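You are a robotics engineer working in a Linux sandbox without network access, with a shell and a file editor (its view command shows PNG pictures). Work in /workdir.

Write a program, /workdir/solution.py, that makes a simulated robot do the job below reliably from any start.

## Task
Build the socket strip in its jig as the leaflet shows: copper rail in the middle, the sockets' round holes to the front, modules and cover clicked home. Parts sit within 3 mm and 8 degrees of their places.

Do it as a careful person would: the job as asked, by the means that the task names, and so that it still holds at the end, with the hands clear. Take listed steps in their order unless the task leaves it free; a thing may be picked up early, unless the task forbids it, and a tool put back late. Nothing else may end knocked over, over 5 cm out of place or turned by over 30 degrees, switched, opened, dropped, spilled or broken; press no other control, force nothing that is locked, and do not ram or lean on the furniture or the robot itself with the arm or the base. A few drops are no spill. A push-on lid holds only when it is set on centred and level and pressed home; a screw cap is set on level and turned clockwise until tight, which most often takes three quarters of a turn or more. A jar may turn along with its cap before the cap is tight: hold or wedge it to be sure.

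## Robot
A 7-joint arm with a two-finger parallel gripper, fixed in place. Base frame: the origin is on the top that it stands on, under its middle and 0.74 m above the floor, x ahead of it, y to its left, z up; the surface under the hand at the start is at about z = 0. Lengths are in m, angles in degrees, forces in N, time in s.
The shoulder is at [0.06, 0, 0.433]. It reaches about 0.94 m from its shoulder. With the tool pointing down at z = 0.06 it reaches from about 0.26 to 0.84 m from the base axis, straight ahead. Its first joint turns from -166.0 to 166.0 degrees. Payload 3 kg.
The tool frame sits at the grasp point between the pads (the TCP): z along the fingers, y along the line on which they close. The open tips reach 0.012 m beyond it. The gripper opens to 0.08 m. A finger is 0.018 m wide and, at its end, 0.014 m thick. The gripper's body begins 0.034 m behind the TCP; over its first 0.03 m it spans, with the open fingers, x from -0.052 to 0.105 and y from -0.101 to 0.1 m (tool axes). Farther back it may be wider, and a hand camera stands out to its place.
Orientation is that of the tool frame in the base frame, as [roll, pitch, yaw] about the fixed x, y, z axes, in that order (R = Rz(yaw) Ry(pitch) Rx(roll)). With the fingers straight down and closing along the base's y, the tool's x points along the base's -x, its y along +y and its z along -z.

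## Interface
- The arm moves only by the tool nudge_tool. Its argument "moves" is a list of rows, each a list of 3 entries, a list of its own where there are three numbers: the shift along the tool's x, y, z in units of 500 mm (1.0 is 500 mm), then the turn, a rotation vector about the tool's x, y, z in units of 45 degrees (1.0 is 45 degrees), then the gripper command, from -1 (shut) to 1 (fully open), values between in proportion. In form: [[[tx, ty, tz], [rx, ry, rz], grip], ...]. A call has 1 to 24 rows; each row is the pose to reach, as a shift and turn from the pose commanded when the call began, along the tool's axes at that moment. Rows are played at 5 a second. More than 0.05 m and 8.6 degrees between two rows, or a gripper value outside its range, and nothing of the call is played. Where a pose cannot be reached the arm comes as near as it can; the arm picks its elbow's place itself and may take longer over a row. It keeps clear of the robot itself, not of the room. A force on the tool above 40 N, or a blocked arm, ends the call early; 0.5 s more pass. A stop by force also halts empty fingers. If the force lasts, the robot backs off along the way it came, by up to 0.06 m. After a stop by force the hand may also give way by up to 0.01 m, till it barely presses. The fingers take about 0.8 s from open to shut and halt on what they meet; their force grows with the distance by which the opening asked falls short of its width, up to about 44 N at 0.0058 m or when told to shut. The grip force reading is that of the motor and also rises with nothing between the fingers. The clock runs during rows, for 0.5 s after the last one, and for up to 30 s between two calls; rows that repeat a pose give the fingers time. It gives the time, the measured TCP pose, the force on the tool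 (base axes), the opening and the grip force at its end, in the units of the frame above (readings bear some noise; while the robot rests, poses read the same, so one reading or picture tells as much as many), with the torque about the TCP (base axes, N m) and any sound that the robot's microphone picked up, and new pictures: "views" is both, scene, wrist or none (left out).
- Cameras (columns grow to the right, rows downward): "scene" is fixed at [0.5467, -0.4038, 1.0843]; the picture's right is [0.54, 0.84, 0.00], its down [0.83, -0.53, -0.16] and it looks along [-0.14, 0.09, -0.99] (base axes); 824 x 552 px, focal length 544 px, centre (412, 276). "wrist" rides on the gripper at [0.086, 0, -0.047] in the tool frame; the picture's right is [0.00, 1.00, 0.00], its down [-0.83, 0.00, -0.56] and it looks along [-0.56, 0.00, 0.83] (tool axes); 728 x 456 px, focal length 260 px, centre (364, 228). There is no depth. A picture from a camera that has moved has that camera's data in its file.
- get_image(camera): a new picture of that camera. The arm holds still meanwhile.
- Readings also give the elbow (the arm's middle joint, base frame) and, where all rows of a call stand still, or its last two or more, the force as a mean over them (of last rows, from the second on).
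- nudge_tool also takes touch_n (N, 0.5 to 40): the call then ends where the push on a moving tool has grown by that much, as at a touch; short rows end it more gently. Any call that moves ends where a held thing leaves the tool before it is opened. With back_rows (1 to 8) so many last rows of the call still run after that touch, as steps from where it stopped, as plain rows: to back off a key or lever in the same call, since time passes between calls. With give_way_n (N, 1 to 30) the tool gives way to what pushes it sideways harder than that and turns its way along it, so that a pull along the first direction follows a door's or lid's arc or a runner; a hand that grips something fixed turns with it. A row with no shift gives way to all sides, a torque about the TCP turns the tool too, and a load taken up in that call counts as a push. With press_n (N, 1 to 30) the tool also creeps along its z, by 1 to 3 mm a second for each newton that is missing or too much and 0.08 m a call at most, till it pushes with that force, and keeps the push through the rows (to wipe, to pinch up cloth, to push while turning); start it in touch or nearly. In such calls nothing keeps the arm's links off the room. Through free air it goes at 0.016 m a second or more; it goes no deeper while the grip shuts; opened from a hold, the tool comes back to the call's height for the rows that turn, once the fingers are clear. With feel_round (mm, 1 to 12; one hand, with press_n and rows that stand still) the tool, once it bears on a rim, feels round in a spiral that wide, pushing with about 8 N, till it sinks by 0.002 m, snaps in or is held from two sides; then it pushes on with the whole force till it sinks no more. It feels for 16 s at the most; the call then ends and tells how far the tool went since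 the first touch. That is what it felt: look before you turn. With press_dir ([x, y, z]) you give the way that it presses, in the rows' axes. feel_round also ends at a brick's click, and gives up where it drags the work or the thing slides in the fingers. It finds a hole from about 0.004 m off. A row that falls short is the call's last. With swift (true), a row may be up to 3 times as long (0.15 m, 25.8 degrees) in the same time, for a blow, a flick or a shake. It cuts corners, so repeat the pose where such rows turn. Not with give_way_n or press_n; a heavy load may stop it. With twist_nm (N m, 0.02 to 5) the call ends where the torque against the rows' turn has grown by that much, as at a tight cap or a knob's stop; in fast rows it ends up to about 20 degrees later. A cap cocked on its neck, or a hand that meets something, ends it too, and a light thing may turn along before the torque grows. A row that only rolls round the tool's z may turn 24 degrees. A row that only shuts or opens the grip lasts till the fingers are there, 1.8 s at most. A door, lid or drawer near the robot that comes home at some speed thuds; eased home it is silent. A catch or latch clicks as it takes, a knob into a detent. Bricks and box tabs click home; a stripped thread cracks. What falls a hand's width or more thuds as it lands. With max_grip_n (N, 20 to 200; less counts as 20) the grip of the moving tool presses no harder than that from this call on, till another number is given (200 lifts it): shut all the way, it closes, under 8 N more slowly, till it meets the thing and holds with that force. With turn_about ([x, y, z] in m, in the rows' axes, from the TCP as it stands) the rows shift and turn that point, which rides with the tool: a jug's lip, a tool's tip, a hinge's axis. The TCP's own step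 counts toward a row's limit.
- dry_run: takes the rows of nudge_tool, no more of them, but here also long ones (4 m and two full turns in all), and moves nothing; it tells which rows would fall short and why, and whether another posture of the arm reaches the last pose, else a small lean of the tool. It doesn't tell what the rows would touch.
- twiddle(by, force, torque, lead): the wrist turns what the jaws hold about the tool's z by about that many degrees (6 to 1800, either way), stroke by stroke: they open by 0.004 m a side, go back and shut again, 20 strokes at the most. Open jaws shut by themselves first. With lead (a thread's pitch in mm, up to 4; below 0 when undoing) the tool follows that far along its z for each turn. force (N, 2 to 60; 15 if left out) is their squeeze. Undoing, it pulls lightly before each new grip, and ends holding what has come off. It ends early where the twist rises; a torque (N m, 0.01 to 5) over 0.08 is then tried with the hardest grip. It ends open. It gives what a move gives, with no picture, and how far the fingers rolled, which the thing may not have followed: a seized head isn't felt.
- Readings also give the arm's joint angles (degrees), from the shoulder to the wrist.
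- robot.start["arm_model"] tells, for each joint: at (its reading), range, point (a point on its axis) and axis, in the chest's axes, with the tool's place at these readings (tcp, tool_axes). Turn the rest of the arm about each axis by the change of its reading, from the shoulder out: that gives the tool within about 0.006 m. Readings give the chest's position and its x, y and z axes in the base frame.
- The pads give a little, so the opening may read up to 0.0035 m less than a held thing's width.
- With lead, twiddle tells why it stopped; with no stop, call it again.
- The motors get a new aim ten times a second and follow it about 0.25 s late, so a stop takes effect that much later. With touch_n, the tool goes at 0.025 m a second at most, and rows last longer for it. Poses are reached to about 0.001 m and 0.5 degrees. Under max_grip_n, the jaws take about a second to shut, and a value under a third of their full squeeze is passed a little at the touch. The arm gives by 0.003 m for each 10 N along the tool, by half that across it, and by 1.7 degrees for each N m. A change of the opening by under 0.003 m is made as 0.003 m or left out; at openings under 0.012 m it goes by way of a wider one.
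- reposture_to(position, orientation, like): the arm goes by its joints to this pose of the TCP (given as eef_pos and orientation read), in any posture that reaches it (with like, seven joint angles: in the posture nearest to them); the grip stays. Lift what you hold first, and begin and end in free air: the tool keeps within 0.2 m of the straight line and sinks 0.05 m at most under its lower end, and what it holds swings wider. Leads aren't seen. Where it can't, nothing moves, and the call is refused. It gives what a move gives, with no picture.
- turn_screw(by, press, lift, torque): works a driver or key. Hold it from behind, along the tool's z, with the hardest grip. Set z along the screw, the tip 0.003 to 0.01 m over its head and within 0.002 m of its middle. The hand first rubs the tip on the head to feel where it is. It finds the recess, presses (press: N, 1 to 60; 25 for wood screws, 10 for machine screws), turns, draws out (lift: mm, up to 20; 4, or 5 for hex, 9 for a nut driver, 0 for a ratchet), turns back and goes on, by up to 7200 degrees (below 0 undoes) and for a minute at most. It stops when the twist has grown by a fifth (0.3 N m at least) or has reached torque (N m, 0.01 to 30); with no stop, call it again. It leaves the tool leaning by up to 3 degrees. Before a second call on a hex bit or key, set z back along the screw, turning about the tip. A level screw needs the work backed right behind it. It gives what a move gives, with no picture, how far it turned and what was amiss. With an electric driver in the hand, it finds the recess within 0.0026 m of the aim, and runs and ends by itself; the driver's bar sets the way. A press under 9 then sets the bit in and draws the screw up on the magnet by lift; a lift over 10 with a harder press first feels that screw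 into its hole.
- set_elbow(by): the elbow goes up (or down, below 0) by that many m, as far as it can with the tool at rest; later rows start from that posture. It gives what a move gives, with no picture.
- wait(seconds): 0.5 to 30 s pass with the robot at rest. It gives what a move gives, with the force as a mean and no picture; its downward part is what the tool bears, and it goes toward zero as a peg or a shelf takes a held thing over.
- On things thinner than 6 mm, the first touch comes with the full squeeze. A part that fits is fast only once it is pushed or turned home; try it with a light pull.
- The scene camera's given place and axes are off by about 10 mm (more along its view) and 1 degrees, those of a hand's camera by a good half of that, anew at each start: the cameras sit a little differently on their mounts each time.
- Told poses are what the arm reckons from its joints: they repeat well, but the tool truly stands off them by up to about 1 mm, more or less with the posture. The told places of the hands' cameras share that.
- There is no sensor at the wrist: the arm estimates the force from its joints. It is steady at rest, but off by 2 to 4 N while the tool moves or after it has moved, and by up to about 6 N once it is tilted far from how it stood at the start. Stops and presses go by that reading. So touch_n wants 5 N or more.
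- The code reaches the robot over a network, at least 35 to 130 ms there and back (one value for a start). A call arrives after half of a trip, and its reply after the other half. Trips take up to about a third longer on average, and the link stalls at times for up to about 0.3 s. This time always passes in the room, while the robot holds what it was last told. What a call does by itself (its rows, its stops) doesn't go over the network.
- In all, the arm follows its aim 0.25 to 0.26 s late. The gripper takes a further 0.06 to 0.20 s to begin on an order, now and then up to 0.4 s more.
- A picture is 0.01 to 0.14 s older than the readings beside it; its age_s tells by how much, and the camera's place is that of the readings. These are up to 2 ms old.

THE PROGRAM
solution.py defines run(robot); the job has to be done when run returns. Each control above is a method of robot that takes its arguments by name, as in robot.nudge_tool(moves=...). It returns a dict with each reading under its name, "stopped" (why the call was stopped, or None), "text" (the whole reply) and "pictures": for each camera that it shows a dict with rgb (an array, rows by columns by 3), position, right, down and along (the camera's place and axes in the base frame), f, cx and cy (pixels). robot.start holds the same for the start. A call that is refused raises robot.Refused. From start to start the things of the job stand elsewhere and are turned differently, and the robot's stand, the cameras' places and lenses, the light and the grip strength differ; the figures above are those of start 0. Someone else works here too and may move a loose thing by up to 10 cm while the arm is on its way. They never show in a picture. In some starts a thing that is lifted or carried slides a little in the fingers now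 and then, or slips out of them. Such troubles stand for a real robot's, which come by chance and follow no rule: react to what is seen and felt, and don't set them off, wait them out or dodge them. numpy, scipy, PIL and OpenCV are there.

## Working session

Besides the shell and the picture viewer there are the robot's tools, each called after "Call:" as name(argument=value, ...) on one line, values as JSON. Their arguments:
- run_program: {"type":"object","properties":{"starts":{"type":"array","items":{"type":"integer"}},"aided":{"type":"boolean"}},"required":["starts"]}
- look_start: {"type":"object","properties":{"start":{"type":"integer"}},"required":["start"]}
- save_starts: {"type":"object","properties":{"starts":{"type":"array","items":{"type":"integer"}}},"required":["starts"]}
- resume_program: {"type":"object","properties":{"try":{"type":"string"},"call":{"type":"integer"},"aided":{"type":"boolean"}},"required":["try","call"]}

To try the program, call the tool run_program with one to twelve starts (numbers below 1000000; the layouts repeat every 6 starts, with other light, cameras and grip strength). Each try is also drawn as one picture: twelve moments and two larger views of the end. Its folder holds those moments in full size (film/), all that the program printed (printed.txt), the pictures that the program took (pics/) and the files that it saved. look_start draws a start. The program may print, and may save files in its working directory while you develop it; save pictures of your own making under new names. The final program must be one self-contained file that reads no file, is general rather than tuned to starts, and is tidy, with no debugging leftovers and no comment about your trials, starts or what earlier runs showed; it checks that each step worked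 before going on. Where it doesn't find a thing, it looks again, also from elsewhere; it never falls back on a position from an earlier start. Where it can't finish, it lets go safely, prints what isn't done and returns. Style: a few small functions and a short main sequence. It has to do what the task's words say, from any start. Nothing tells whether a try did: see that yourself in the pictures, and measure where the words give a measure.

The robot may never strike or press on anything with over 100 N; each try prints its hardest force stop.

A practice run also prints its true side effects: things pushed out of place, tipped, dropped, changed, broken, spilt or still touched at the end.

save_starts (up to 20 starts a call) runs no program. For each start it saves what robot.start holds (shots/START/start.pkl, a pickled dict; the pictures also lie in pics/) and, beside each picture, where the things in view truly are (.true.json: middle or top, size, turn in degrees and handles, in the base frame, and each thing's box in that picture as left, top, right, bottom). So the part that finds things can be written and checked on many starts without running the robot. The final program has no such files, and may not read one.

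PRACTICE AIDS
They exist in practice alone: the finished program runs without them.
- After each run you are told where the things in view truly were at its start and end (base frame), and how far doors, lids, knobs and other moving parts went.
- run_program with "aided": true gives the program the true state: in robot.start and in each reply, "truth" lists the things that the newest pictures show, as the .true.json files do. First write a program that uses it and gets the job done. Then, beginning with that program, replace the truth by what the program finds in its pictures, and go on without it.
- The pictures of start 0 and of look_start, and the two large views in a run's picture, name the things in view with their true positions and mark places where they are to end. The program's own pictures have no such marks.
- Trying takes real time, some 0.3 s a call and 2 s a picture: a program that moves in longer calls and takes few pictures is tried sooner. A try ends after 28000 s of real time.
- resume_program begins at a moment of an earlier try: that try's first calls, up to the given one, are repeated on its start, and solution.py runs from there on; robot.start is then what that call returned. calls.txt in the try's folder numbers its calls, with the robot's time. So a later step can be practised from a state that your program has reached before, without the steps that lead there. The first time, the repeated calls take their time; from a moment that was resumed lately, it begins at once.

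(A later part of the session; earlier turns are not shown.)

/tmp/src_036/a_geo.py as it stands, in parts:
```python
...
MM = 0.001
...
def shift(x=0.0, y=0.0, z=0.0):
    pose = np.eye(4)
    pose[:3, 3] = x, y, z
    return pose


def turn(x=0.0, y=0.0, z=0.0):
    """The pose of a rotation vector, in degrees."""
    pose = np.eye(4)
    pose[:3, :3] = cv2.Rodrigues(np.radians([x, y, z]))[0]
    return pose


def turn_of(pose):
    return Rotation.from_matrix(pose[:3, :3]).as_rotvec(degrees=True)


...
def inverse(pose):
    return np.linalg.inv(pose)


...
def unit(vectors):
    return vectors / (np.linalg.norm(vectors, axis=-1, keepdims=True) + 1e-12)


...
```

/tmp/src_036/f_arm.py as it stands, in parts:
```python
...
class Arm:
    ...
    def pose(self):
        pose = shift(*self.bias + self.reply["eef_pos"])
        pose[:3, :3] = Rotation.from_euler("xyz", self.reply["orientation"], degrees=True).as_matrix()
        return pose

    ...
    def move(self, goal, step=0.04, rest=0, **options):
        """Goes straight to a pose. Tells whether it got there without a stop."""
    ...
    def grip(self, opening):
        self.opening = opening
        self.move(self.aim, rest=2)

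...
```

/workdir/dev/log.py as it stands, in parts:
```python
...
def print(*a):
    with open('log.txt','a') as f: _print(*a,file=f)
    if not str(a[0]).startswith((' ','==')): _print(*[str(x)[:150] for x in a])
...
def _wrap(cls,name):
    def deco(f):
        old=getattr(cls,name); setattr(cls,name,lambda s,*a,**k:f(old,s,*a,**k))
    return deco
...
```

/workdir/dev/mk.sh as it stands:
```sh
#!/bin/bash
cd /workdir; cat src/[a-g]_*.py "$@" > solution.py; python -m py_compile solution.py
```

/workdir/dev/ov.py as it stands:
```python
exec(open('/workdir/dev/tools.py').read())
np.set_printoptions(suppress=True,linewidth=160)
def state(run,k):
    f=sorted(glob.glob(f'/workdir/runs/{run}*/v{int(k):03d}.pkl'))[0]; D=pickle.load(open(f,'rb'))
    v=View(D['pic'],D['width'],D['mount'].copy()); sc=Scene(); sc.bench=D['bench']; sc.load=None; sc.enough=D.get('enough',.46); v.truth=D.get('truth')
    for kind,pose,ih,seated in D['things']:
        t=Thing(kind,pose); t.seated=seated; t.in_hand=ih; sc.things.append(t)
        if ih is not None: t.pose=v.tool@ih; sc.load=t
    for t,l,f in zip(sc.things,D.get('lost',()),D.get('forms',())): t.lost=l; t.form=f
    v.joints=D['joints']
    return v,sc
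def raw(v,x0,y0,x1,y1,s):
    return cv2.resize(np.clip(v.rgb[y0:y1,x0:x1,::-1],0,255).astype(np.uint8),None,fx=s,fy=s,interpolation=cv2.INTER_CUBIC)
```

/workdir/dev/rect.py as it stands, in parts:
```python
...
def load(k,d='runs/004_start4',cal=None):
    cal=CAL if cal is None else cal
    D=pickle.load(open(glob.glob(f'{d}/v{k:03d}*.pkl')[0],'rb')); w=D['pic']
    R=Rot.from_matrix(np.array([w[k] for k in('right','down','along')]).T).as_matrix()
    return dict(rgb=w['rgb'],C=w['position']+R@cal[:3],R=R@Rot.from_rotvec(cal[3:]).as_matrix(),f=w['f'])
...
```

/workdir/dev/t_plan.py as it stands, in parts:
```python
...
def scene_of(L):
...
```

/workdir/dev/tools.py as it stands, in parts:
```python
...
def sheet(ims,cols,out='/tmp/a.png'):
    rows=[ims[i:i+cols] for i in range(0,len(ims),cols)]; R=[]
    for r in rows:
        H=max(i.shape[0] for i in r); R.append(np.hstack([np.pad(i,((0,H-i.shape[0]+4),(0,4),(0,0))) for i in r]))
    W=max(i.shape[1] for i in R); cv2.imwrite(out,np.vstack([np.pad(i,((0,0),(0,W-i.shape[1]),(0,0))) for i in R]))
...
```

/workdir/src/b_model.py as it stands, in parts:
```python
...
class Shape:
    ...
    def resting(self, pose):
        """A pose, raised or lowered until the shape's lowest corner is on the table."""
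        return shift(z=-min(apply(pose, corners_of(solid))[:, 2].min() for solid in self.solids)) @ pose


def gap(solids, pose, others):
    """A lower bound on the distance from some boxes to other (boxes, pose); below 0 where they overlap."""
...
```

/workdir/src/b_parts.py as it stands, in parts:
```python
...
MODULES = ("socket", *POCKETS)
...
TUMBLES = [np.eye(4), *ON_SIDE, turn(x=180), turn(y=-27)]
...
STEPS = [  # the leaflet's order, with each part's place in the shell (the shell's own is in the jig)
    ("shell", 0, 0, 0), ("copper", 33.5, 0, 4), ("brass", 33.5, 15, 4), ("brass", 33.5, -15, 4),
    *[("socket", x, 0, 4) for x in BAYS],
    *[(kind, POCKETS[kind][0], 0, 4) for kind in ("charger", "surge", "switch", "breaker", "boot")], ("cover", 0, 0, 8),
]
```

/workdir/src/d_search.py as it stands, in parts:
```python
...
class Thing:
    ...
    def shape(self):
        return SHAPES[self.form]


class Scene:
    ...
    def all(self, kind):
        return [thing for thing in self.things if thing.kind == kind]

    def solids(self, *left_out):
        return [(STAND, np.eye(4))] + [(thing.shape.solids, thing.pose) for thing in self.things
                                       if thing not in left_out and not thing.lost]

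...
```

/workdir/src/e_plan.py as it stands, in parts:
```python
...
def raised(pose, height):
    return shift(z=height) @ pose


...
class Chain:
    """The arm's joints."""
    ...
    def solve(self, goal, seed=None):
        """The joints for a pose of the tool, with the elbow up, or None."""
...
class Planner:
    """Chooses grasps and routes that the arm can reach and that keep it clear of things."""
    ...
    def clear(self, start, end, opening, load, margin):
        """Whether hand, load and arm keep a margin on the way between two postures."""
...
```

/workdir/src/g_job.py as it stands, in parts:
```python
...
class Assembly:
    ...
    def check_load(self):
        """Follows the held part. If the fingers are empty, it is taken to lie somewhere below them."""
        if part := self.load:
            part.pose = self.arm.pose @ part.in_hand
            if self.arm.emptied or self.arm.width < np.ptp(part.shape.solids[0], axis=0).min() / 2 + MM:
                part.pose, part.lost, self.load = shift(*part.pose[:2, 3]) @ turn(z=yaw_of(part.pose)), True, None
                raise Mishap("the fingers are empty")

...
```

View /tmp/a.png

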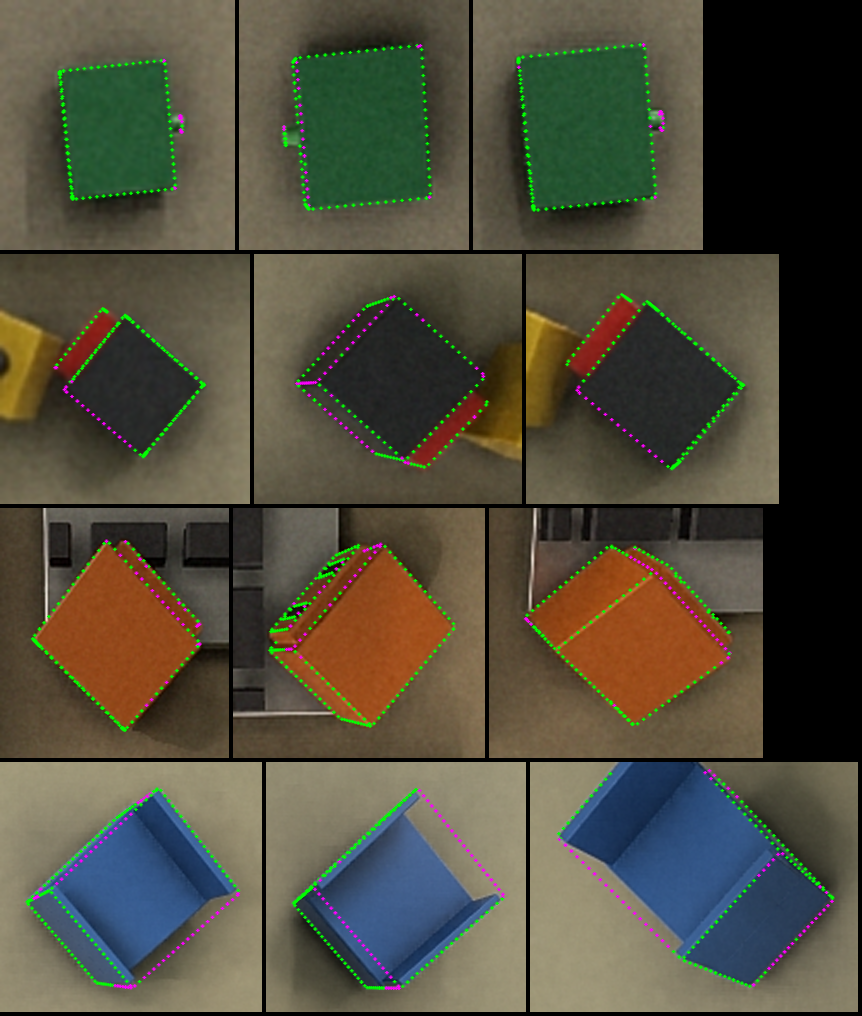

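```bash
cd /workdir; cat > dev/t_right.py <<'E'
exec(open('/workdir/dev/t_plan.py').read().split("if __name__")[0])
L=int(sys.argv[1]); rng=np.random.default_rng(int(sys.argv[2]))
sc,J=scene_of(L); st=pickle.load(open(f'/workdir/shots/{L}/start.pkl','rb')); ch=Chain(st); pl=Planner(ch,sc)
done=[]
for kind,*xyz in STEPS:
    seat=J@shift(*np.array(xyz)*MM)
    part=sorted([p for p in sc.all(kind) if p not in done],key=lambda p:-np.linalg.norm(p.pose[:3,3]-[.06,0,0]))[0]
    if kind=='shell': sc.vacant+=[part.pose@shift(x) for x in (0,.06,-.06,.12,-.12)]
    if kind in MODULES:
        home=part.pose
        for trial in range(2):
            ti=rng.integers(1,5)
            for _ in range(50):
                part.pose=part.shape.resting(shift(*home[:2,3]+rng.uniform(-.03,.03,2))@turn(z=rng.uniform(0,360))@TUMBLES[ti])
                if gap(part.shape.solids,part.pose,sc.solids(part))>0: break
            out=f'{kind} tumble{ti} r{np.linalg.norm(part.pose[:2,3]-[.06,0]):.2f}'; t=time.time()
            for n in range(5):
                for pl.margin in (2.5*MM,1.2*MM):
                    plan=pl.plan(part,part.pose,seat)
                    if plan: break
                if not plan: out+=' NOPLAN'; break
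                g,stop=plan; out+=f' {g.way}'
                if stop is None: break
                rel,rest=stop; out+=f'[lean{np.degrees(np.arccos(-(part.pose@g.pose)[2,2])):.0f}>{np.degrees(np.arccos(-(rel@g.held)[2,2])):.0f} ease{np.linalg.norm(turn_of(inverse(rel)@rest)):.0f} up{rest[2,2]:.0f}]'
                part.pose=rest
            print(out,f'{time.time()-t:.0f}s',flush=True)
    part.pose=seat; done.append(part)
E
(timeout 570 python dev/t_right.py 0 1 > /tmp/p1.txt 2>&1 &  timeout 570 python dev/t_right.py 1 2 > /tmp/p2.txt 2>&1; wait); cat /tmp/p1.txt /tmp/p2.txt | cut -c1-220
```

```text
socket tumble2 r0.32 (90, -35, 0, -14, 26)[lean55>23 ease12 up1] (180, 0, 0, 0) 3s
socket tumble3 r0.30 (90, 65, 0, 18, 21)[lean25>53 ease12 up1] (180, 0, 0, 0) 4s
socket tumble2 r0.31 (90, -45, 0, -16, 24)[lean45>33 ease12 up1] (180, 8, 0, 0) 9s
socket tumble2 r0.30 (90, -45, 0, -16, 24)[lean45>33 ease12 up1] (180, 8, 0, 0) 8s
socket tumble1 r0.24 (0, 115, 0, 17, 9)[lean25>25 ease0 up0] (0, 75, 0, 23, 24)[lean15>63 ease12 up1] (180, 0, 0, 0) 19s
socket tumble2 r0.22 (270, 145, 0, 14, 5)[lean55>55 ease0 up0] (90, -35, 0, -14, 26)[lean55>23 ease12 up1] (0, -8, 0, 0) 25s
socket tumble1 r0.17 (180, -35, 0, -13, 26)[lean55>23 ease12 up1] (180, 0, 0, 0) 2s
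socket tumble2 r0.20 (90, -25, 0, -17, 32)[lean65>25 ease0 up1] (0, 0, 0, 0) 1s
charger tumble3 r0.53 (90, 125, 0, 13, 8)[lean35>35 ease0 up0] (90, 75, 0, 20, 24)[lean15>63 ease12 up1] (180, 0, 0, 0) 19s
charger tumble1 r0.51 (180, -65, 0, -16, 30)[lean25>25 ease0 up0] (180, -45, 0, -8, 25)[lean45>33 ease12 up1] (180, 0, 0, 0) 9s
surge tumble4 r0.66 (90, 165, 0, 6, 3)[lean15>63 ease12 up0] (90, 75, 0, 20, 23)[lean15>63 ease12 up1] (180, 0, 0, 0) 29s
surge tumble4 r0.66 (0, 155, 0, 5, -4)[lean25>53 ease12 up0] (0, 75, 0, 12, 27)[lean15>63 ease12 up1] (180, 0, 0, 0) 60s
switch tumble1 r0.67 (0, 65, 0, 10, 21)[lean25>53 ease12 up1] (180, 0, 0, 0) 4s
switch tumble3 r0.69 (90, 75, 0, 16, 24)[lean15>63 ease12 up1] (180, 0, 0, 0) 4s
breaker tumble4 r0.78 (0, 155, 0, 5, 4)[lean25>53 ease12 up0] (180, -45, 0, -8, 24)[lean45>33 ease12 up1] (180, 0, 0, 0) 49s
breaker tumble1 r0.78 (0, 105, 0, 11, 11)[lean15>15 ease0 up0] (180, -45, 0, -8, 24)[lean45>33 ease12 up1] (180, 0, 0, 0) 44s
boot tumble2 r0.70 (90, -105, 0, -16, 2)[lean15>15 ease0 up0] (90, -45, 0, -13, 30)[lean45>33 ease12 up1] (180, 0, 0, 0) 17s
boot tumble2 r0.72 NOPLAN 5s
socket tumble4 r0.77 (90, 165, 0, 13, -1)[lean15>63 ease12 up0] (90, 65, 0, 18, 21)[lean25>53 ease12 up1] (180, 0, 0, 0) 22s
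socket tumble2 r0.78 (90, -105, 0, -19, 11)[lean15>15 ease0 up0] (270, 65, 0, 18, 21)[lean25>53 ease12 up1] (180, 0, 0, 0) 19s
socket tumble4 r0.78 (270, 165, 0, 10, 3)[lean15>63 ease12 up0] (270, 65, 0, 18, 21)[lean25>53 ease12 up1] (180, 0, 0, 0) 15s
socket tumble1 r0.79 (180, -105, 0, -18, 11)[lean15>15 ease0 up0] (0, 65, 0, 17, 21)[lean25>53 ease12 up1] (0, 0, 0, 0) 14s
socket tumble4 r0.73 (90, 165, 0, 10, 3)[lean15>63 ease12 up0] (90, 65, 0, 18, 21)[lean25>53 ease12 up1] (180, 0, 0, 0) 30s
socket tumble2 r0.69 (270, 65, 0, 18, 21)[lean25>53 ease12 up1] (180, 0, 0, 0) 5s
socket tumble4 r0.64 (0, 165, 0, 9, 3)[lean15>63 ease12 up0] (0, 65, 0, 17, 21)[lean25>53 ease12 up1] (180, 0, 0, 0) 33s
socket tumble2 r0.67 (90, -45, 0, -16, 24)[lean45>33 ease12 up1] (180, 0, 0, 0) 3s
charger tumble2 r0.35 (270, 105, 0, 15, 11)[lean15>15 ease0 up0] (270, 65, 0, 14, 21)[lean25>53 ease12 up1] (180, 0, 0, 0) 20s
charger tumble4 r0.38 (270, -135, 0, -12, 6)[lean45>33 ease12 up0] (90, 65, 0, 14, 21)[lean25>53 ease12 up1] (180, 0, 0, 0) 29s
surge tumble2 r0.20 (270, 145, 0, 19, -3)[lean55>55 ease0 up0] (270, 65, 0, 14, 20)[lean25>53 ease12 up1] (180, 0, 0, 0) 14s
surge tumble4 r0.22 (270, -135, 0, -21, -2)[lean45>33 ease12 up0] (90, 65, 0, 14, 20)[lean25>53 ease12 up1] (180, 0, 0, 0) 34s
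switch tumble3 r0.22 (90, 125, 0, 9, 8)[lean35>35 ease0 up0] (90, 75, 0, 16, 24)[lean15>63 ease12 up1] (180, 0, 0, 0) 24s
switch tumble2 r0.18 NOPLAN 4s
breaker tumble2 r0.34 NOPLAN 4s
breaker tumble4 r0.31 NOPLAN 62s
boot tumble2 r0.20 (270, 125, 0, 14, 0)[lean35>35 ease0 up0] (270, 75, 0, 16, 24)[lean15>63 ease12 up1] (180, 0, 0, 0) 9s
boot tumble1 r0.21 (180, -65, 0, -10, 18)[lean25>25 ease0 up0] (0, 65, 0, 10, 18)[lean25>53 ease12 up1] (180, 0, 0, 0) 10s
```

```bash
cd /workdir; cat > dev/drop3.py <<'E'

# ======== forced tumbles ========
_dropped=set(); _rng=[None]
@_wrap(Assembly,'take')
def _(old,s,part,grasp):
    old(s,part,grasp)
    if _rng[0] is None: _rng[0]=np.random.default_rng(int(time.time()*1000)%100000)
    r=_rng[0]
    if part.kind in MODULES and part.kind not in _dropped:
        _dropped.add(part.kind); J=s.base.pose
        to=(J[:3,3]-s.arm.aim[:3,3])*[1,1,0]
        d=unit(to)*r.uniform(0,30)*MM+[0,0,r.uniform(10,25)*MM]
        rot=[r.choice([-1,1])*r.uniform(0,22),r.uniform(10,25),r.uniform(-6,6)]
        goal=shift(*d)@s.arm.aim@turn(*rot)
        q=s.arm.chain.solve(goal)
        if q is None or not s.planner.clear(s.arm.joints,q,s.arm.width,part,MM): rot=[0,0,0]; goal=raised(s.arm.aim,.02)
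        print('  DROP',d*1000,np.round(rot))
        s.arm.move(goal,rest=1); s.arm.grip(s.arm.width+.016); s.arm.grip(0); s.arm.emptied=True; s.check_load()
E
dev/mk.sh dev/log.py dev/drop3.py
```

```text
(no output)
```

Call:
run_program(starts=[0,1,2,3,4,5], aided=true)

```text
start 0: the program ran to its end; ended at 421 s after 251 calls; force stops 0; side effects: none; picture: runs/037_start0/film.png
truly, at the start (base frame, m): bottom shell middle [0.293, -0.337, 0.007], turned -3.0 degrees; brass rail middle [0.452, -0.079, 0.013], turned 0.0 degrees; copper rail middle [0.45, -0.05, 0.013], turned 0.0 degrees; brass rail middle [0.44, -0.109, 0.013], turned 0.0 degrees; cord boot middle [0.761, -0.023, 0.014], turned 35.0 degrees; socket module middle [0.2, -0.252, 0.018], turned 13.0 degrees; socket module middle [0.05, -0.295, 0.018], turned -15.0 degrees; socket module middle [0.117, -0.185, 0.018], turned 15.0 degrees; switch module middle [0.701, -0.204, 0.019], turned 0.0 degrees; breaker module middle [0.801, -0.166, 0.02], turned -24.0 degrees; charger module middle [0.561, -0.002, 0.018], turned 4.0 degrees; surge module middle [0.731, -0.147, 0.018], turned -11.0 degrees; strip cover middle [0.696, -0.313, 0.016], turned 6.0 degrees
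truly, at the end (base frame, m): bottom shell middle [0.459, -0.2, 0.015], turned 0.0 degrees; brass rail middle [0.484, -0.185, 0.019], turned 0.0 degrees; copper rail middle [0.484, -0.2, 0.019], turned 0.0 degrees; brass rail middle [0.484, -0.215, 0.019], turned 0.0 degrees; cord boot middle [0.761, -0.023, 0.014], turned 35.0 degrees; socket module middle [0.461, -0.2, 0.03], turned 0.0 degrees; socket module middle [0.415, -0.2, 0.031], turned 0.0 degrees; socket module middle [0.507, -0.2, 0.031], turned 0.0 degrees; socket module middle [0.553, -0.2, 0.03], turned 0.0 degrees; switch module middle [0.701, -0.204, 0.019], turned 0.0 degrees; breaker module middle [0.801, -0.166, 0.02], turned -24.0 degrees; charger module middle [0.531, -0.031, 0.017], turned 62.0 degrees; surge module middle [0.731, -0.147, 0.018], turned -11.0 degrees; strip cover middle [0.696, -0.313, 0.016], turned 6.0 degrees; leaflet middle [0.543, 0.142, 0.133], turned 1.0 degrees
socket: the fingers are empty
charger: the fingers are empty
Stopped, as the charger is lost. Not put in: charger, surge, switch, breaker, boot, cover.

start 1: the program ran to its end; ended at 679 s after 337 calls; force stops 0; side effects: none; picture: runs/037_start1/film.png
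truly, at the start (base frame, m): bottom shell middle [0.3, -0.685, 0.007], turned 91.0 degrees; brass rail middle [0.08, -0.45, 0.013], turned 90.0 degrees; copper rail middle [0.05, -0.45, 0.013], turned 90.0 degrees; brass rail middle [0.11, -0.45, 0.013], turned 90.0 degrees; cord boot middle [0.133, -0.191, 0.014], turned 115.0 degrees; socket module middle [0.179, -0.705, 0.018], turned 91.0 degrees; socket module middle [0.201, -0.776, 0.018], turned 92.0 degrees; socket module middle [0.043, -0.643, 0.018], turned 67.0 degrees; socket module middle [0.112, -0.792, 0.018], turned 72.0 degrees; switch module middle [0.212, -0.14, 0.019], turned 114.0 degrees; breaker module middle [0.278, -0.236, 0.02], turned 60.0 degrees; charger module middle [-0.004, -0.37, 0.018], turned 107.0 degrees; strip cover middle [0.343, -0.268, 0.016], turned 90.0 degrees
truly, at the end (base frame, m): bottom shell middle [0.2, -0.442, 0.015], turned 90.0 degrees; brass rail middle [0.215, -0.417, 0.019], turned 90.0 degrees; copper rail middle [0.2, -0.417, 0.019], turned 90.0 degrees; brass rail middle [0.185, -0.417, 0.019], turned 90.0 degrees; cord boot middle [0.133, -0.191, 0.014], turned 115.0 degrees; socket module middle [0.2, -0.394, 0.03], turned 90.0 degrees; socket module middle [0.2, -0.486, 0.03], turned 90.0 degrees; socket module middle [0.2, -0.348, 0.03], turned 90.0 degrees; socket module middle [0.2, -0.44, 0.03], turned 90.0 degrees; switch module middle [0.212, -0.14, 0.019], turned 114.0 degrees; breaker module middle [0.278, -0.236, 0.02], turned 60.0 degrees; charger module middle [0.2, -0.303, 0.03], turned 90.0 degrees; surge module middle [0.022, -0.218, 0.007], turned -38.0 degrees; strip cover middle [0.343, -0.268, 0.016], turned 90.0 degrees; leaflet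 middle [-0.159, -0.505, 0.133], turned 87.0 degrees
socket: the fingers are empty
socket: the fingers are empty
socket: it didn't go in
socket: it didn't go in
charger: the fingers are empty
surge: the fingers are empty
Stopped, as the surge can't be reached. Not put in: surge, switch, breaker, boot, cover.

start 2: the program ran to its end; ended at 464 s after 183 calls; force stops 0; side effects: none; picture: runs/037_start2/film.png
truly, at the start (base frame, m): bottom shell middle [0.176, -0.364, 0.007], turned 2.0 degrees; brass rail middle [0.4, -0.13, 0.013], turned 0.0 degrees; copper rail middle [0.4, -0.1, 0.013], turned 0.0 degrees; brass rail middle [0.4, -0.16, 0.013], turned 0.0 degrees; cord boot middle [0.754, -0.121, 0.014], turned -6.0 degrees; socket module middle [0.13, -0.247, 0.018], turned -6.0 degrees; socket module middle [0.04, -0.205, 0.018], turned 8.0 degrees; socket module middle [0.256, -0.1, 0.018], turned 31.0 degrees; socket module middle [0.145, -0.152, 0.018], turned -6.0 degrees; switch module middle [0.684, -0.141, 0.019], turned 24.0 degrees; breaker module middle [0.759, -0.294, 0.02], turned 18.0 degrees; charger module middle [0.543, -0.143, 0.018], turned -8.0 degrees; surge module middle [0.658, -0.206, 0.018], turned -10.0 degrees; strip cover middle [0.609, -0.356, 0.016], turned 0.0 degrees; leaflet middle [0.421, 0.053, 0.133], turned 1.0 degrees
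truly, at the end (base frame, m): bottom shell middle [0.409, -0.25, 0.015], turned 0.0 degrees; brass rail middle [0.434, -0.265, 0.019], turned 0.0 degrees; copper rail middle [0.434, -0.25, 0.019], turned 0.0 degrees; brass rail middle [0.434, -0.235, 0.019], turned 0.0 degrees; cord boot middle [0.754, -0.121, 0.014], turned -6.0 degrees; socket module middle [0.084, -0.238, 0.026], turned 172.0 degrees; socket module middle [0.038, -0.205, 0.018], turned 7.0 degrees; socket module middle [0.256, -0.1, 0.018], turned 31.0 degrees; socket module middle [0.145, -0.152, 0.018], turned -6.0 degrees; switch module middle [0.684, -0.141, 0.019], turned 24.0 degrees; breaker module middle [0.759, -0.294, 0.02], turned 18.0 degrees; charger module middle [0.543, -0.143, 0.018], turned -8.0 degrees; surge module middle [0.658, -0.206, 0.018], turned -10.0 degrees; strip cover middle [0.609, -0.356, 0.016], turned 0.0 degrees
copper: the fingers are empty
brass: the fingers are empty
socket: the fingers are empty
Stopped, as the socket is lost. Not put in: socket, socket, socket, socket, charger, surge, switch, breaker, boot, cover.

start 3: the program ran to its end; ended at 493 s after 290 calls; force stops 0; side effects: none; picture: runs/037_start3/film.png
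truly, at the start (base frame, m): bottom shell middle [0.299, -0.324, 0.007], turned 3.0 degrees; brass rail middle [0.45, -0.08, 0.013], turned 0.0 degrees; copper rail middle [0.45, -0.05, 0.013], turned 0.0 degrees; brass rail middle [0.45, -0.11, 0.013], turned 0.0 degrees; cord boot middle [0.753, -0.107, 0.014], turned -20.0 degrees; socket module middle [0.176, -0.239, 0.018], turned -9.0 degrees; socket module middle [0.057, -0.269, 0.018], turned 16.0 degrees; socket module middle [0.25, -0.034, 0.018], turned 13.0 degrees; socket module middle [0.185, -0.089, 0.018], turned 4.0 degrees; switch module middle [0.736, -0.212, 0.019], turned -3.0 degrees; breaker module middle [0.788, -0.229, 0.02], turned -24.0 degrees; charger module middle [0.585, -0.096, 0.018], turned 35.0 degrees; surge module middle [0.659, -0.109, 0.018], turned 14.0 degrees; strip cover middle [0.704, -0.315, 0.016], turned 4.0 degrees
truly, at the end (base frame, m): bottom shell middle [0.459, -0.2, 0.015], turned 0.0 degrees; cord boot middle [0.753, -0.107, 0.014], turned -20.0 degrees; socket module middle [0.461, -0.2, 0.03], turned 0.0 degrees; socket module middle [0.415, -0.2, 0.03], turned 0.0 degrees; socket module middle [0.507, -0.2, 0.03], turned 0.0 degrees; socket module middle [0.553, -0.2, 0.03], turned 0.0 degrees; switch module middle [0.736, -0.212, 0.019], turned -3.0 degrees; breaker module middle [0.788, -0.229, 0.02], turned -24.0 degrees; charger module middle [0.541, -0.13, 0.016], turned -58.0 degrees; surge module middle [0.659, -0.109, 0.018], turned 14.0 degrees; strip cover middle [0.704, -0.315, 0.016], turned 4.0 degrees; leaflet middle [0.514, 0.086, 0.133], turned 1.0 degrees
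socket: the fingers are empty
charger: the fingers are empty
Stopped, as the charger can't be reached. Not put in: charger, surge, switch, breaker, boot, cover.

start 4: the program ran to its end; ended at 1125 s after 569 calls; force stops 1, the hardest at 40 N; side effects: none; picture: runs/037_start4/film.png
truly, at the start (base frame, m): bottom shell middle [0.27, -0.303, 0.007], turned -7.0 degrees; brass rail middle [0.45, -0.08, 0.013], turned 0.0 degrees; copper rail middle [0.45, -0.05, 0.013], turned 0.0 degrees; brass rail middle [0.45, -0.11, 0.013], turned 0.0 degrees; cord boot middle [0.792, -0.145, 0.014], turned -26.0 degrees; socket module middle [0.188, -0.172, 0.018], turned -6.0 degrees; socket module middle [0.062, -0.205, 0.018], turned 24.0 degrees; socket module middle [0.263, -0.073, 0.018], turned 0.0 degrees; socket module middle [0.192, -0.013, 0.018], turned 29.0 degrees; switch module middle [0.718, -0.191, 0.019], turned 8.0 degrees; breaker module middle [0.719, -0.135, 0.02], turned 15.0 degrees; charger module middle [0.659, -0.081, 0.018], turned -24.0 degrees; surge module middle [0.726, -0.069, 0.018], turned -30.0 degrees; strip cover middle [0.706, -0.313, 0.016], turned 8.0 degrees; leaflet middle [0.494, 0.119, 0.133], turned -16.0 degrees
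truly, at the end (base frame, m): bottom shell middle [0.459, -0.199, 0.015], turned 0.0 degrees; brass rail middle [0.484, -0.214, 0.019], turned 0.0 degrees; copper rail middle [0.484, -0.2, 0.019], turned 0.0 degrees; brass rail middle [0.484, -0.185, 0.019], turned 0.0 degrees; cord boot middle [0.824, -0.161, 0.022], turned 154.0 degrees; socket module middle [0.415, -0.199, 0.03], turned 0.0 degrees; socket module middle [0.461, -0.2, 0.03], turned 0.0 degrees; socket module middle [0.507, -0.2, 0.03], turned 0.0 degrees; socket module middle [0.553, -0.2, 0.03], turned 0.0 degrees; switch module middle [0.324, -0.199, 0.031], turned 0.0 degrees; breaker module middle [0.351, -0.199, 0.032], turned -180.0 degrees; charger module middle [0.598, -0.2, 0.03], turned 0.0 degrees; surge module middle [0.374, -0.199, 0.03], turned 0.0 degrees; strip cover middle [0.706, -0.313, 0.016], turned 8.0 degrees
socket: the fingers are empty
!   swing [-51.  37.  -5. 137.  15.  32.  31.] off 23.0 z53 t513 F[-2.8, -0.3, 2.6] w45.2 g44.6 stopped=the force on the tool passed its limit at 40 N (the readings are from after the stop); the commanded pose 
socket: the arm didn't get there
charger: the fingers are empty
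surge: the fingers are empty
switch: the fingers are empty
breaker: the fingers are empty
boot: the fingers are empty
Stopped, as the boot can't be reached. Not put in: boot, cover.

start 5: the program ran to its end; ended at 671 s after 349 calls; force stops 0; side effects: none; picture: runs/037_start5/film.png
truly, at the start (base frame, m): bottom shell middle [0.247, -0.371, 0.007], turned 8.0 degrees; brass rail middle [0.4, -0.13, 0.013], turned 0.0 degrees; copper rail middle [0.4, -0.1, 0.013], turned 0.0 degrees; brass rail middle [0.4, -0.16, 0.013], turned 0.0 degrees; cord boot middle [0.704, -0.178, 0.014], turned 43.0 degrees; socket module middle [0.147, -0.232, 0.018], turned 31.0 degrees; socket module middle [0.01, -0.209, 0.018], turned -38.0 degrees; socket module middle [0.225, -0.058, 0.018], turned 7.0 degrees; socket module middle [0.209, -0.126, 0.018], turned 2.0 degrees; switch module middle [0.654, -0.3, 0.019], turned 3.0 degrees; breaker module middle [0.701, -0.245, 0.02], turned 8.0 degrees; charger module middle [0.619, -0.114, 0.018], turned 13.0 degrees; surge module middle [0.623, -0.198, 0.018], turned -3.0 degrees; strip cover middle [0.633, -0.378, 0.016], turned 5.0 degrees
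truly, at the end (base frame, m): bottom shell middle [0.409, -0.249, 0.015], turned 0.0 degrees; brass rail middle [0.434, -0.264, 0.019], turned 0.0 degrees; copper rail middle [0.434, -0.249, 0.019], turned 0.0 degrees; brass rail middle [0.434, -0.234, 0.019], turned 0.0 degrees; cord boot middle [0.704, -0.178, 0.014], turned 43.0 degrees; socket module middle [0.503, -0.249, 0.03], turned 0.0 degrees; socket module middle [0.365, -0.249, 0.03], turned 0.0 degrees; socket module middle [0.457, -0.249, 0.03], turned 0.0 degrees; socket module middle [0.411, -0.249, 0.031], turned 0.0 degrees; switch module middle [0.654, -0.3, 0.019], turned 3.0 degrees; breaker module middle [0.701, -0.245, 0.02], turned 8.0 degrees; charger module middle [0.579, -0.184, 0.016], turned 36.0 degrees; surge module middle [0.623, -0.198, 0.018], turned -3.0 degrees; strip cover middle [0.633, -0.378, 0.016], turned 5.0 degrees; leaflet middle [0.477, 0.042, 0.133], turned 1.0 degrees
socket: the fingers are empty
!   refused it found no way there; nothing moved
!   refused it found no way there; nothing moved
!   refused it found no way there; nothing moved
charger: the fingers are empty
Stopped, as the charger is lost. Not put in: charger, surge, switch, breaker, boot, cover.
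```

```bash
cd /workdir; for s in 0 1 2 3 4 5; do echo "#### $s"; grep -v "^    \|  look\|  base\|shine" runs/037_start$s/log.txt | awk '/DROP/{c++} c>=1' | cut -c1-170 | tail -22; done
```

```text
#### 0
  plan socket (202.1,-252.4,0.0) yaw 13.1 tilt 0.0 (180, 0, 0, 0)  2.5 2s
  find socket [0.63] (201.9,-252.4,-0.0) yaw 12.9 tilt 0.0 [-0.2 -0.  -0.  -0.   0.  -0.1] 9s
  load [ 0.3  0.1 -0.6  0.   0.  -0. ] 0.55 [(0.56, [0.4, 0.1, -0.7, 0.0, 0.0, -0.0])]
  sits socket [ 0.8  0.1 -0.2 -0.1 -0.6 -0.1] 0.68
== socket real 651s
  plan socket (265.2,-101.5,-0.0) yaw -14.0 tilt 0.0 (180, 15, 0, 0)  2.5 1s
  find socket [0.53] (264.7,-101.9,-0.0) yaw -14.1 tilt 0.0 [-0.4 -0.6  0.   0.  -0.  -0. ] 3s
  load [ 0.4  0.1 -0.  -0.   0.1 -0.2] 0.55 [(0.55, [0.3, 0.1, 0.0, -0.0, 0.2, -0.2])]
  sits socket [ 1.1  0.   0.3 -0.  -0.5  0.1] 0.6
== socket real 687s
  plan socket (118.9,-185.4,-0.0) yaw 15.0 tilt 0.0 (90, 45, 0, 0) via (285.9,-337.1,0.0) yaw -2.6 tilt 0.0 2.5 4s
  find socket [0.67] (118.6,-185.6,-0.0) yaw 15.1 tilt 0.0 [-0.4 -0.2 -0.  -0.   0.   0.2] 3s
  plan socket (285.9,-337.1,0.0) yaw -2.6 tilt 0.0 (180, 0, 0, 0)  2.5 0s
  find socket [0.55] (286.1,-337.5,-0.0) yaw -2.7 tilt 0.0 [ 0.2 -0.3 -0.  -0.   0.  -0.1] 4s
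  load [ 0.6  0.1 -0.7  0.   0.1  0.2] 0.55 [(0.56, [0.6, 0.1, -0.8, 0.0, 0.2, 0.2])]
  sits socket [-0.4  0.1  0.3 -0.1 -0.2  0.1] 0.68
== charger real 762s
  plan charger (562.6,-1.7,-0.0) yaw 3.9 tilt 0.0 (270, 0, 0, 0) via (285.9,-337.1,0.0) yaw -2.6 tilt 0.0 2.5 5s
  find charger [0.75] (562.5,-2.0,-0.0) yaw 4.1 tilt 0.0 [-0.1 -0.3 -0.   0.   0.   0.2] 2s
  DROP [-1.8 -3.2 20.8] [-7. 25.  1.]
charger: the fingers are empty
Stopped, as the charger is lost. Not put in: charger, surge, switch, breaker, boot, cover.
#### 1
  recover charger [0.73] (-3.3,-370.5,31.9) yaw 107.3 tilt 0.8 19s
  hunted charger (-3.3,-370.5,31.9) yaw 107.3 tilt 0.8 0.73 [0.23, 0.24, 0.73]
  plan charger (-3.3,-370.5,31.9) yaw 107.3 tilt 0.8 (270, 165, 0, 6, 3) via (301.1,-572.2,29.8) yaw -89.3 tilt 78.0 2.5 59s
  find charger [0.8] (-4.1,-370.9,-0.0) yaw 106.9 tilt 0.0 [   0.1   -1.2   31.9 -179.4   -0.7    0.9] 1s
  plan charger (-4.1,-370.9,-0.0) yaw 106.9 tilt 0.0 (270, 0, 0, 0) via (302.6,-692.2,0.0) yaw 90.7 tilt 0.0 2.5 3s
  find charger [0.79] (-3.6,-370.4,-0.0) yaw 107.2 tilt 0.0 [ 0.3 -0.6 -0.  -0.  -0.   0.3] 2s
  plan charger (302.6,-692.2,0.0) yaw 90.7 tilt 0.0 (180, 0, 0, 0)  2.5 0s
  find charger [0.69] (303.1,-691.9,0.0) yaw 90.6 tilt 0.0 [ 0.3 -0.5 -0.   0.  -0.  -0.1] 2s
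  load [ 0.1 -0.2 -0.4 -0.  -0.1  0.1] 0.53 [(0.58, [0.6, -0.2, -0.5, -0.0, -1.0, 0.1])]
  sits charger [-0.8 -0.2  0.2 -0.1 -0.1  0.1] 0.79
== surge real 1053s
  plan surge (31.3,-220.2,-0.0) yaw 94.9 tilt 0.0 (0, 25, 0, 4) via (302.6,-692.2,0.0) yaw -179.3 tilt 0.0 2.5 4s
  find surge [0.63] (30.9,-220.8,-0.0) yaw 95.4 tilt 0.0 [-0.6  0.5 -0.   0.  -0.   0.5] 2s
  DROP [ 17.6 -21.6  20.2] [ 9. 13.  1.]
surge: the fingers are empty
  TRUTH surge module [0.022, -0.218, 0.007] -38.0 tilt 90 [0.0, 0.014]
  TRUTH surge module [0.022, -0.218, 0.007] -38.0 tilt 90 [0.0, 0.014]
  TRUTH surge module [0.022, -0.218, 0.007] -38.0 tilt 90 [0.0, 0.014]
  recover surge [0.69] (37.3,-229.4,7.2) yaw 126.7 tilt 88.5 18s
  hunted surge (37.3,-229.4,7.2) yaw 126.7 tilt 88.5 0.69 [0.22, 0.14, 0.69]
  plan surge (37.3,-229.4,7.2) yaw 126.7 tilt 88.5 None  1.2 44s
Stopped, as the surge can't be reached. Not put in: surge, switch, breaker, boot, cover.
#### 2
  TRUTH socket module [0.145, -0.152, 0.018] -6.0 tilt 0 [0.0, 0.036]
  TRUTH socket module [0.084, -0.238, 0.026] 172.0 tilt 116 [-0.002, 0.054]
  TRUTH socket module [0.038, -0.205, 0.018] 7.0 tilt 0 [0.0, 0.036]
  TRUTH socket module [0.145, -0.152, 0.018] -6.0 tilt 0 [0.0, 0.036]
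  NORECOVER socket [0.25] (136.9,-246.7,0.0) yaw -5.2 tilt 0.0 48s
  TRUTH socket module [0.084, -0.238, 0.026] 172.0 tilt 116 [-0.002, 0.054]
  TRUTH socket module [0.038, -0.205, 0.018] 7.0 tilt 0 [0.0, 0.036]
  TRUTH socket module [0.145, -0.152, 0.018] -6.0 tilt 0 [0.0, 0.036]
  NORECOVER socket [0.22] (136.9,-246.7,0.0) yaw -5.2 tilt 0.0 41s
  TRUTH socket module [0.084, -0.238, 0.026] 172.0 tilt 116 [-0.002, 0.054]
  TRUTH socket module [0.038, -0.205, 0.018] 7.0 tilt 0 [0.0, 0.036]
  TRUTH socket module [0.145, -0.152, 0.018] -6.0 tilt 0 [0.0, 0.036]
  NORECOVER socket [0.3] (136.9,-246.7,0.0) yaw -5.2 tilt 0.0 46s
  TRUTH socket module [0.084, -0.238, 0.026] 172.0 tilt 116 [-0.002, 0.054]
  TRUTH socket module [0.038, -0.205, 0.018] 7.0 tilt 0 [0.0, 0.036]
  TRUTH socket module [0.145, -0.152, 0.018] -6.0 tilt 0 [0.0, 0.036]
  NORECOVER socket [0.3] (136.9,-246.7,0.0) yaw -5.2 tilt 0.0 43s
  TRUTH socket module [0.084, -0.238, 0.026] 172.0 tilt 116 [-0.002, 0.054]
  TRUTH socket module [0.038, -0.205, 0.018] 7.0 tilt 0 [0.0, 0.036]
  TRUTH socket module [0.145, -0.152, 0.018] -6.0 tilt 0 [0.0, 0.036]
  NORECOVER socket [0.34] (136.9,-246.7,0.0) yaw -5.2 tilt 0.0 60s
Stopped, as the socket is lost. Not put in: socket, socket, socket, socket, charger, surge, switch, breaker, boot, cover.
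#### 3
  find socket [0.7] (290.8,-326.3,0.0) yaw 2.8 tilt 0.0 [ 1.  -0.8 -0.   0.   0.   0.1] 3s
  load [ 0.3 -0.1  0.1 -0.1 -0.1  0.1] 0.62 [(0.63, [0.4, -0.1, 0.1, -0.1, -0.2, 0.1])]
  sits socket [ 0.5 -0.3 -0.  -0.  -0.8  0. ] 0.75
== socket real 694s
  plan socket (184.7,-89.1,-0.0) yaw 4.2 tilt 0.0 (180, 45, 0, 10) via (289.8,-325.6,0.0) yaw 2.8 tilt 0.0 2.5 10s
  find socket [0.74] (184.6,-89.5,-0.0) yaw 4.4 tilt 0.0 [-0.1 -0.4 -0.   0.  -0.   0.3] 3s
  plan socket (289.8,-325.6,0.0) yaw 2.8 tilt 0.0 (180, 0, 0, 0)  2.5 0s
  find socket [0.68] (289.8,-325.4,-0.0) yaw 2.4 tilt 0.0 [ 0.1  0.2 -0.   0.   0.  -0.4] 2s
  load [ 0.6 -0.  -0.3  0.1  0.1 -0.1] 0.6 [(0.6, [0.7, -0.0, -0.3, 0.1, 0.1, -0.1])]
  sits socket [-0.2 -0.4  0.4  0.1 -0.5 -0.1] 0.73
== charger real 777s
  plan charger (584.3,-97.0,0.0) yaw 35.2 tilt 0.0 (180, 0, 0, 0)  2.5 0s
  find charger [0.7] (584.1,-96.7,0.0) yaw 35.0 tilt 0.0 [-0.   0.3  0.   0.  -0.  -0.2] 2s
  DROP [-13.6 -10.5  16. ] [13. 16.  5.]
charger: the fingers are empty
  TRUTH charger module [0.541, -0.13, 0.016] -58.0 tilt 90 [0.0, 0.032]
  TRUTH charger module [0.541, -0.13, 0.016] -58.0 tilt 90 [0.0, 0.032]
  TRUTH charger module [0.541, -0.13, 0.016] -58.0 tilt 90 [0.0, 0.032]
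  recover charger [0.54] (555.5,-121.7,15.6) yaw -58.9 tilt 89.9 34s
  hunted charger (555.5,-121.7,15.6) yaw -58.9 tilt 89.9 0.54 [0.27, 0.15, 0.54]
  plan charger (555.5,-121.7,15.6) yaw -58.9 tilt 89.9 None  1.2 65s
Stopped, as the charger can't be reached. Not put in: charger, surge, switch, breaker, boot, cover.
#### 4
  recover breaker [0.65] (693.3,-142.6,10.3) yaw 67.4 tilt 89.0 17s
  hunted breaker (693.3,-142.6,10.3) yaw 67.4 tilt 89.0 0.65 [0.2, 0.15, 0.65]
  plan breaker (693.3,-142.6,10.3) yaw 67.4 tilt 89.0 (0, 95, 0, 11, 13) via (261.7,-300.7,9.9) yaw -9.4 tilt 90.0 2.5 47s
  find breaker [0.75] (693.0,-142.4,10.3) yaw 67.9 tilt 89.0 [ 0.  -0.3  0.3 -0.5 -0.  -0. ] 2s
  plan breaker (261.7,-300.7,9.9) yaw -9.4 tilt 90.0 (0, 65, 0, 10, 20) via (261.7,-300.7,2.1) yaw 82.7 tilt 12.0 2.5 3s
  find breaker [0.72] (261.3,-299.6,9.9) yaw -10.1 tilt 90.0 [-0.  -0.5 -1.  -0.  -0.   0. ] 1s
  plan breaker (261.7,-300.7,0.0) yaw 82.7 tilt 0.0 (180, 0, 0, 0)  2.5 0s
  find breaker [0.73] (262.2,-301.0,0.0) yaw 82.6 tilt 0.0 [-0.2 -0.5 -0.   0.  -0.  -0.1] 1s
  load [-0.5 -0.4  0.7 -0.   1.1  0.1] 0.66 [(0.76, [-0.5, -0.4, 0.7, -0.0, 1.1, 0.1])]
  sits breaker [-0.8 -0.   1.5 -0.  -0.  -0. ] 0.73
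== boot real 1544s
  plan boot (804.8,-149.5,0.0) yaw -25.3 tilt 0.0 (180, 0, 0, 0)  2.5 0s
  find boot [0.66] (804.0,-149.4,0.0) yaw -25.8 tilt 0.0 [-0.8 -0.3 -0.  -0.  -0.  -0.5] 3s
  DROP [-7.4 -1.  22.1] [0 0 0]
boot: the fingers are empty
  TRUTH cord boot [0.824, -0.161, 0.022] 154.0 tilt 90 [0.0, 0.044]
  TRUTH cord boot [0.824, -0.161, 0.022] 154.0 tilt 90 [0.0, 0.044]
  TRUTH cord boot [0.824, -0.161, 0.022] 154.0 tilt 90 [0.0, 0.044]
  recover boot [0.69] (811.9,-154.1,8.2) yaw -173.0 tilt 88.5 23s
  hunted boot (811.9,-154.1,8.2) yaw -173.0 tilt 88.5 0.69 [0.33, 0.58, 0.69]
  plan boot (811.9,-154.1,8.2) yaw -173.0 tilt 88.5 None  1.2 66s
Stopped, as the boot can't be reached. Not put in: boot, cover.
#### 5
  find socket [0.54] (129.2,-158.6,34.9) yaw -176.6 tilt 3.2 [ -2.    1.5   0.    0.   -0.  179.8] 5s
  plan socket (129.2,-158.6,34.9) yaw -176.6 tilt 3.2 (270, -135, 0, -16, 6) via (298.2,-366.2,28.9) yaw 7.7 tilt 78.0 2.5 36s
  find socket [0.5] (128.8,-158.3,34.9) yaw -176.7 tilt 3.2 [ 0.3  0.3 -0.   0.   0.   0.1] 2s
  plan socket (298.2,-366.2,22.8) yaw 7.7 tilt 90.0 (90, 75, 0, 24, 24) via (238.8,-374.2,9.7) yaw 7.7 tilt 12.0 2.5 7s
  NOFIND socket [0.37] (298.2,-366.2,22.8) yaw 7.7 tilt 90.0 [ 0.  0.  0.  0. -0.  0.] 2s
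  TRUTH socket module [0.296, -0.354, 0.023] -174.0 tilt 90 [0.0, 0.046]
  TRUTH socket module [0.296, -0.354, 0.023] -174.0 tilt 90 [0.0, 0.046]
  TRUTH socket module [0.296, -0.354, 0.023] -174.0 tilt 90 [0.0, 0.046]
  recover socket [0.56] (299.1,-373.3,21.5) yaw -173.7 tilt 88.7 31s
  hunted socket (299.1,-373.3,21.5) yaw -173.7 tilt 88.7 0.56 [0.5, 0.56, 0.5]
  plan socket (299.1,-373.3,21.5) yaw -173.7 tilt 88.7 (270, 75, 0, 24, 24) via (238.8,-374.2,9.7) yaw -82.3 tilt 12.0 2.5 48s
  find socket [0.66] (298.8,-375.1,21.5) yaw -173.9 tilt 88.7 [ 0.5  0.  -1.8  0.  -0.1 -0. ] 2s
  plan socket (238.8,-374.2,0.0) yaw -82.3 tilt 0.0 (180, 0, 0, 0)  2.5 0s
  find socket [0.72] (241.0,-374.2,0.0) yaw -82.5 tilt 0.0 [ 0.3  2.2 -0.  -0.  -0.  -0.2] 2s
  load [ 0.3  0.1  0.3 -0.   0.  -0.1] 0.64 [(0.65, [0.3, 0.1, 0.3, -0.0, 0.1, -0.1])]
  sits socket [-0.  -0.1  0.3 -0.1 -0.4  0. ] 0.69
== charger real 1077s
  plan charger (620.3,-116.4,-0.0) yaw 13.4 tilt 0.0 (270, 0, 0, 0) via (238.8,-374.2,0.0) yaw 7.7 tilt 0.0 2.5 4s
  find charger [0.78] (619.8,-115.7,-0.0) yaw 13.0 tilt 0.0 [-0.3  0.9  0.   0.   0.  -0.4] 2s
  DROP [-24.8 -15.3  14.8] [-4. 23.  5.]
charger: the fingers are empty
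Stopped, as the charger is lost. Not put in: charger, surge, switch, breaker, boot, cover.
```

```bash
cd /workdir; for s in 0 5; do tail -9 runs/037_start$s/log.txt | cut -c1-220; done; grep -n -B6 -A8 "^!   swing" runs/037_start4/log.txt | cut -c1-220; python - <<'E'
exec(open('/workdir/dev/ov.py').read())
ims=[]
for r in ('037_start1','037_start2','037_start3','037_start4'):
    ks=sorted(int(f[-7:-4]) for f in glob.glob(f'/workdir/runs/{r}/v*.pkl'))[-2:]
    for k in ks:
        v,sc=state(r,k); ims.append(raw(v,0,0,728,456,0.8))
sheet(ims,2)
E
```

```text
  DROP [-1.8 -3.2 20.8] [-7. 25.  1.]
    move _ [-0.   0.  -0.2 -0.3  0.  -0.2] t403 F[-0.2, 0.6, 0.1] w22.2 g44.0
    move grip [ 0.   0.  -0.  -0.3  0.  -0.2] t405 F[-0.2, 0.6, 0.6] w38.2 g0.0
    move grip [ 0.   0.1 -0.  -0.3  0.  -0.2] t406 F[-0.2, 0.5, 0.6] w0.0 g32.6
charger: the fingers are empty
    move install [ 0.   0.  -0.  -0.3  0.  -0.2] t407 F[-0.3, 0.6, 0.5] w0.0 g32.4
    move hunt [ 0.1 -0.  -0.2 -0.3  0.  -0.2] t408 F[-0.5, -1.1, -1.6] w12.0 g0.0
Stopped, as the charger is lost. Not put in: charger, surge, switch, breaker, boot, cover.
    move stand_down [ 0.7 -0.2  0.1 -0.3 -0.1 -0.2] t421 F[-1.3, -0.4, -0.4] w12.0 g0.0
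  DROP [-24.8 -15.3  14.8] [-4. 23.  5.]
    move _ [-0.6  0.3 -0.1 -0.   0.  -0.5] t654 F[0.0, 0.1, -0.4] w22.3 g33.2
    move grip [-0.6  0.3  0.  -0.2 -0.   0.1] t656 F[-0.6, -0.2, -0.7] w38.2 g0.0
    move grip [-0.6  0.3  0.1 -0.2 -0.   0.1] t658 F[-0.5, -0.4, -0.7] w0.0 g23.2
charger: the fingers are empty
    move install [-0.6  0.3  0.1 -0.2 -0.   0.1] t658 F[-0.6, -0.4, -0.6] w0.0 g24.1
    move hunt [-0.4  0.6  0.2 -0.  -0.1  0.1] t660 F[0.4, -0.7, -0.2] w12.0 g0.2
Stopped, as the charger is lost. Not put in: charger, surge, switch, breaker, boot, cover.
    move stand_down [-0.8  0.5 -0.4 -0.  -0.1 -0. ] t671 F[1.2, -0.1, -0.6] w12.0 g0.0
359-    move settle [ 0.   0.6 -0.  -0.1  0.1  0.1] t501 F[-1.2, 1.8, 0.4] w58.5 g0.0
360-    move settle [-0.1 -0.4 -0.2 -0.1  0.1  0.1] t502 F[-0.8, 1.2, 0.3] w58.5 g0.1
361-    move take [ 0.1 -0.3 -0.3 -0.1  0.1  0.1] t505 F[1.6, 2.3, 4.1] w58.5 g0.1
362-    move grip [-0.  -0.4 -0.5  0.3 -0.1 -0.1] t506 F[0.5, 2.2, 3.0] w45.2 g44.5
363-    move take [ 0.1 -0.1 -0.3  0.3 -0.1 -0.1] t508 F[-2.6, 1.2, 0.3] w45.2 g44.3
364-    swing [-20.  26. -20. 166.  14. -19.  46.] off 0.0 z109 t511 F[-1.1, 1.3, -0.3] w45.2 g44.6
365:!   swing [-51.  37.  -5. 137.  15.  32.  31.] off 23.0 z53 t513 F[-2.8, -0.3, 2.6] w45.2 g44.6 stopped=the force on the tool passed its limit at 40 N (the readings are from after the stop); the commanded pose is now
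366-socket: the arm didn't get there
367-    swing [-50.  28.  -4. 152.  -1.  12.  47.] off 0.0 z73 t515 F[-1.1, 1.5, -0.2] w45.2 g44.7
368-    swing [-83.  51.  11. 106.  15.  82.  16.] off 2.0 z80 t518 F[-4.1, -0.4, -2.0] w45.2 g44.8
369-    swing [-83.  54.  11. 105.  14.  81.  16.] off 3.0 z59 t518 F[-4.0, -1.0, 1.4] w45.2 g45.5
370-    move set_down [ 0.1  0.4 -0.2 -0.  -0.2  0. ] t520 F[-3.6, -0.3, -0.2] w45.2 g44.7
371-    move set_down [-0.2 -0.3  0.2  0.1 -0.2  0. ] t521 F[-5.2, -1.1, 0.1] w45.2 g45.0
372-    move grip [-0.1 -0.3  0.3  0.1 -0.2  0. ] t522 F[-5.2, -1.0, 0.4] w58.5 g0.2
373-    move let_go [ 0.5 -0.1  0.3  0.1 -0.2  0. ] t523 F[-3.4, 2.0, 0.0] w58.5 g0.2
```

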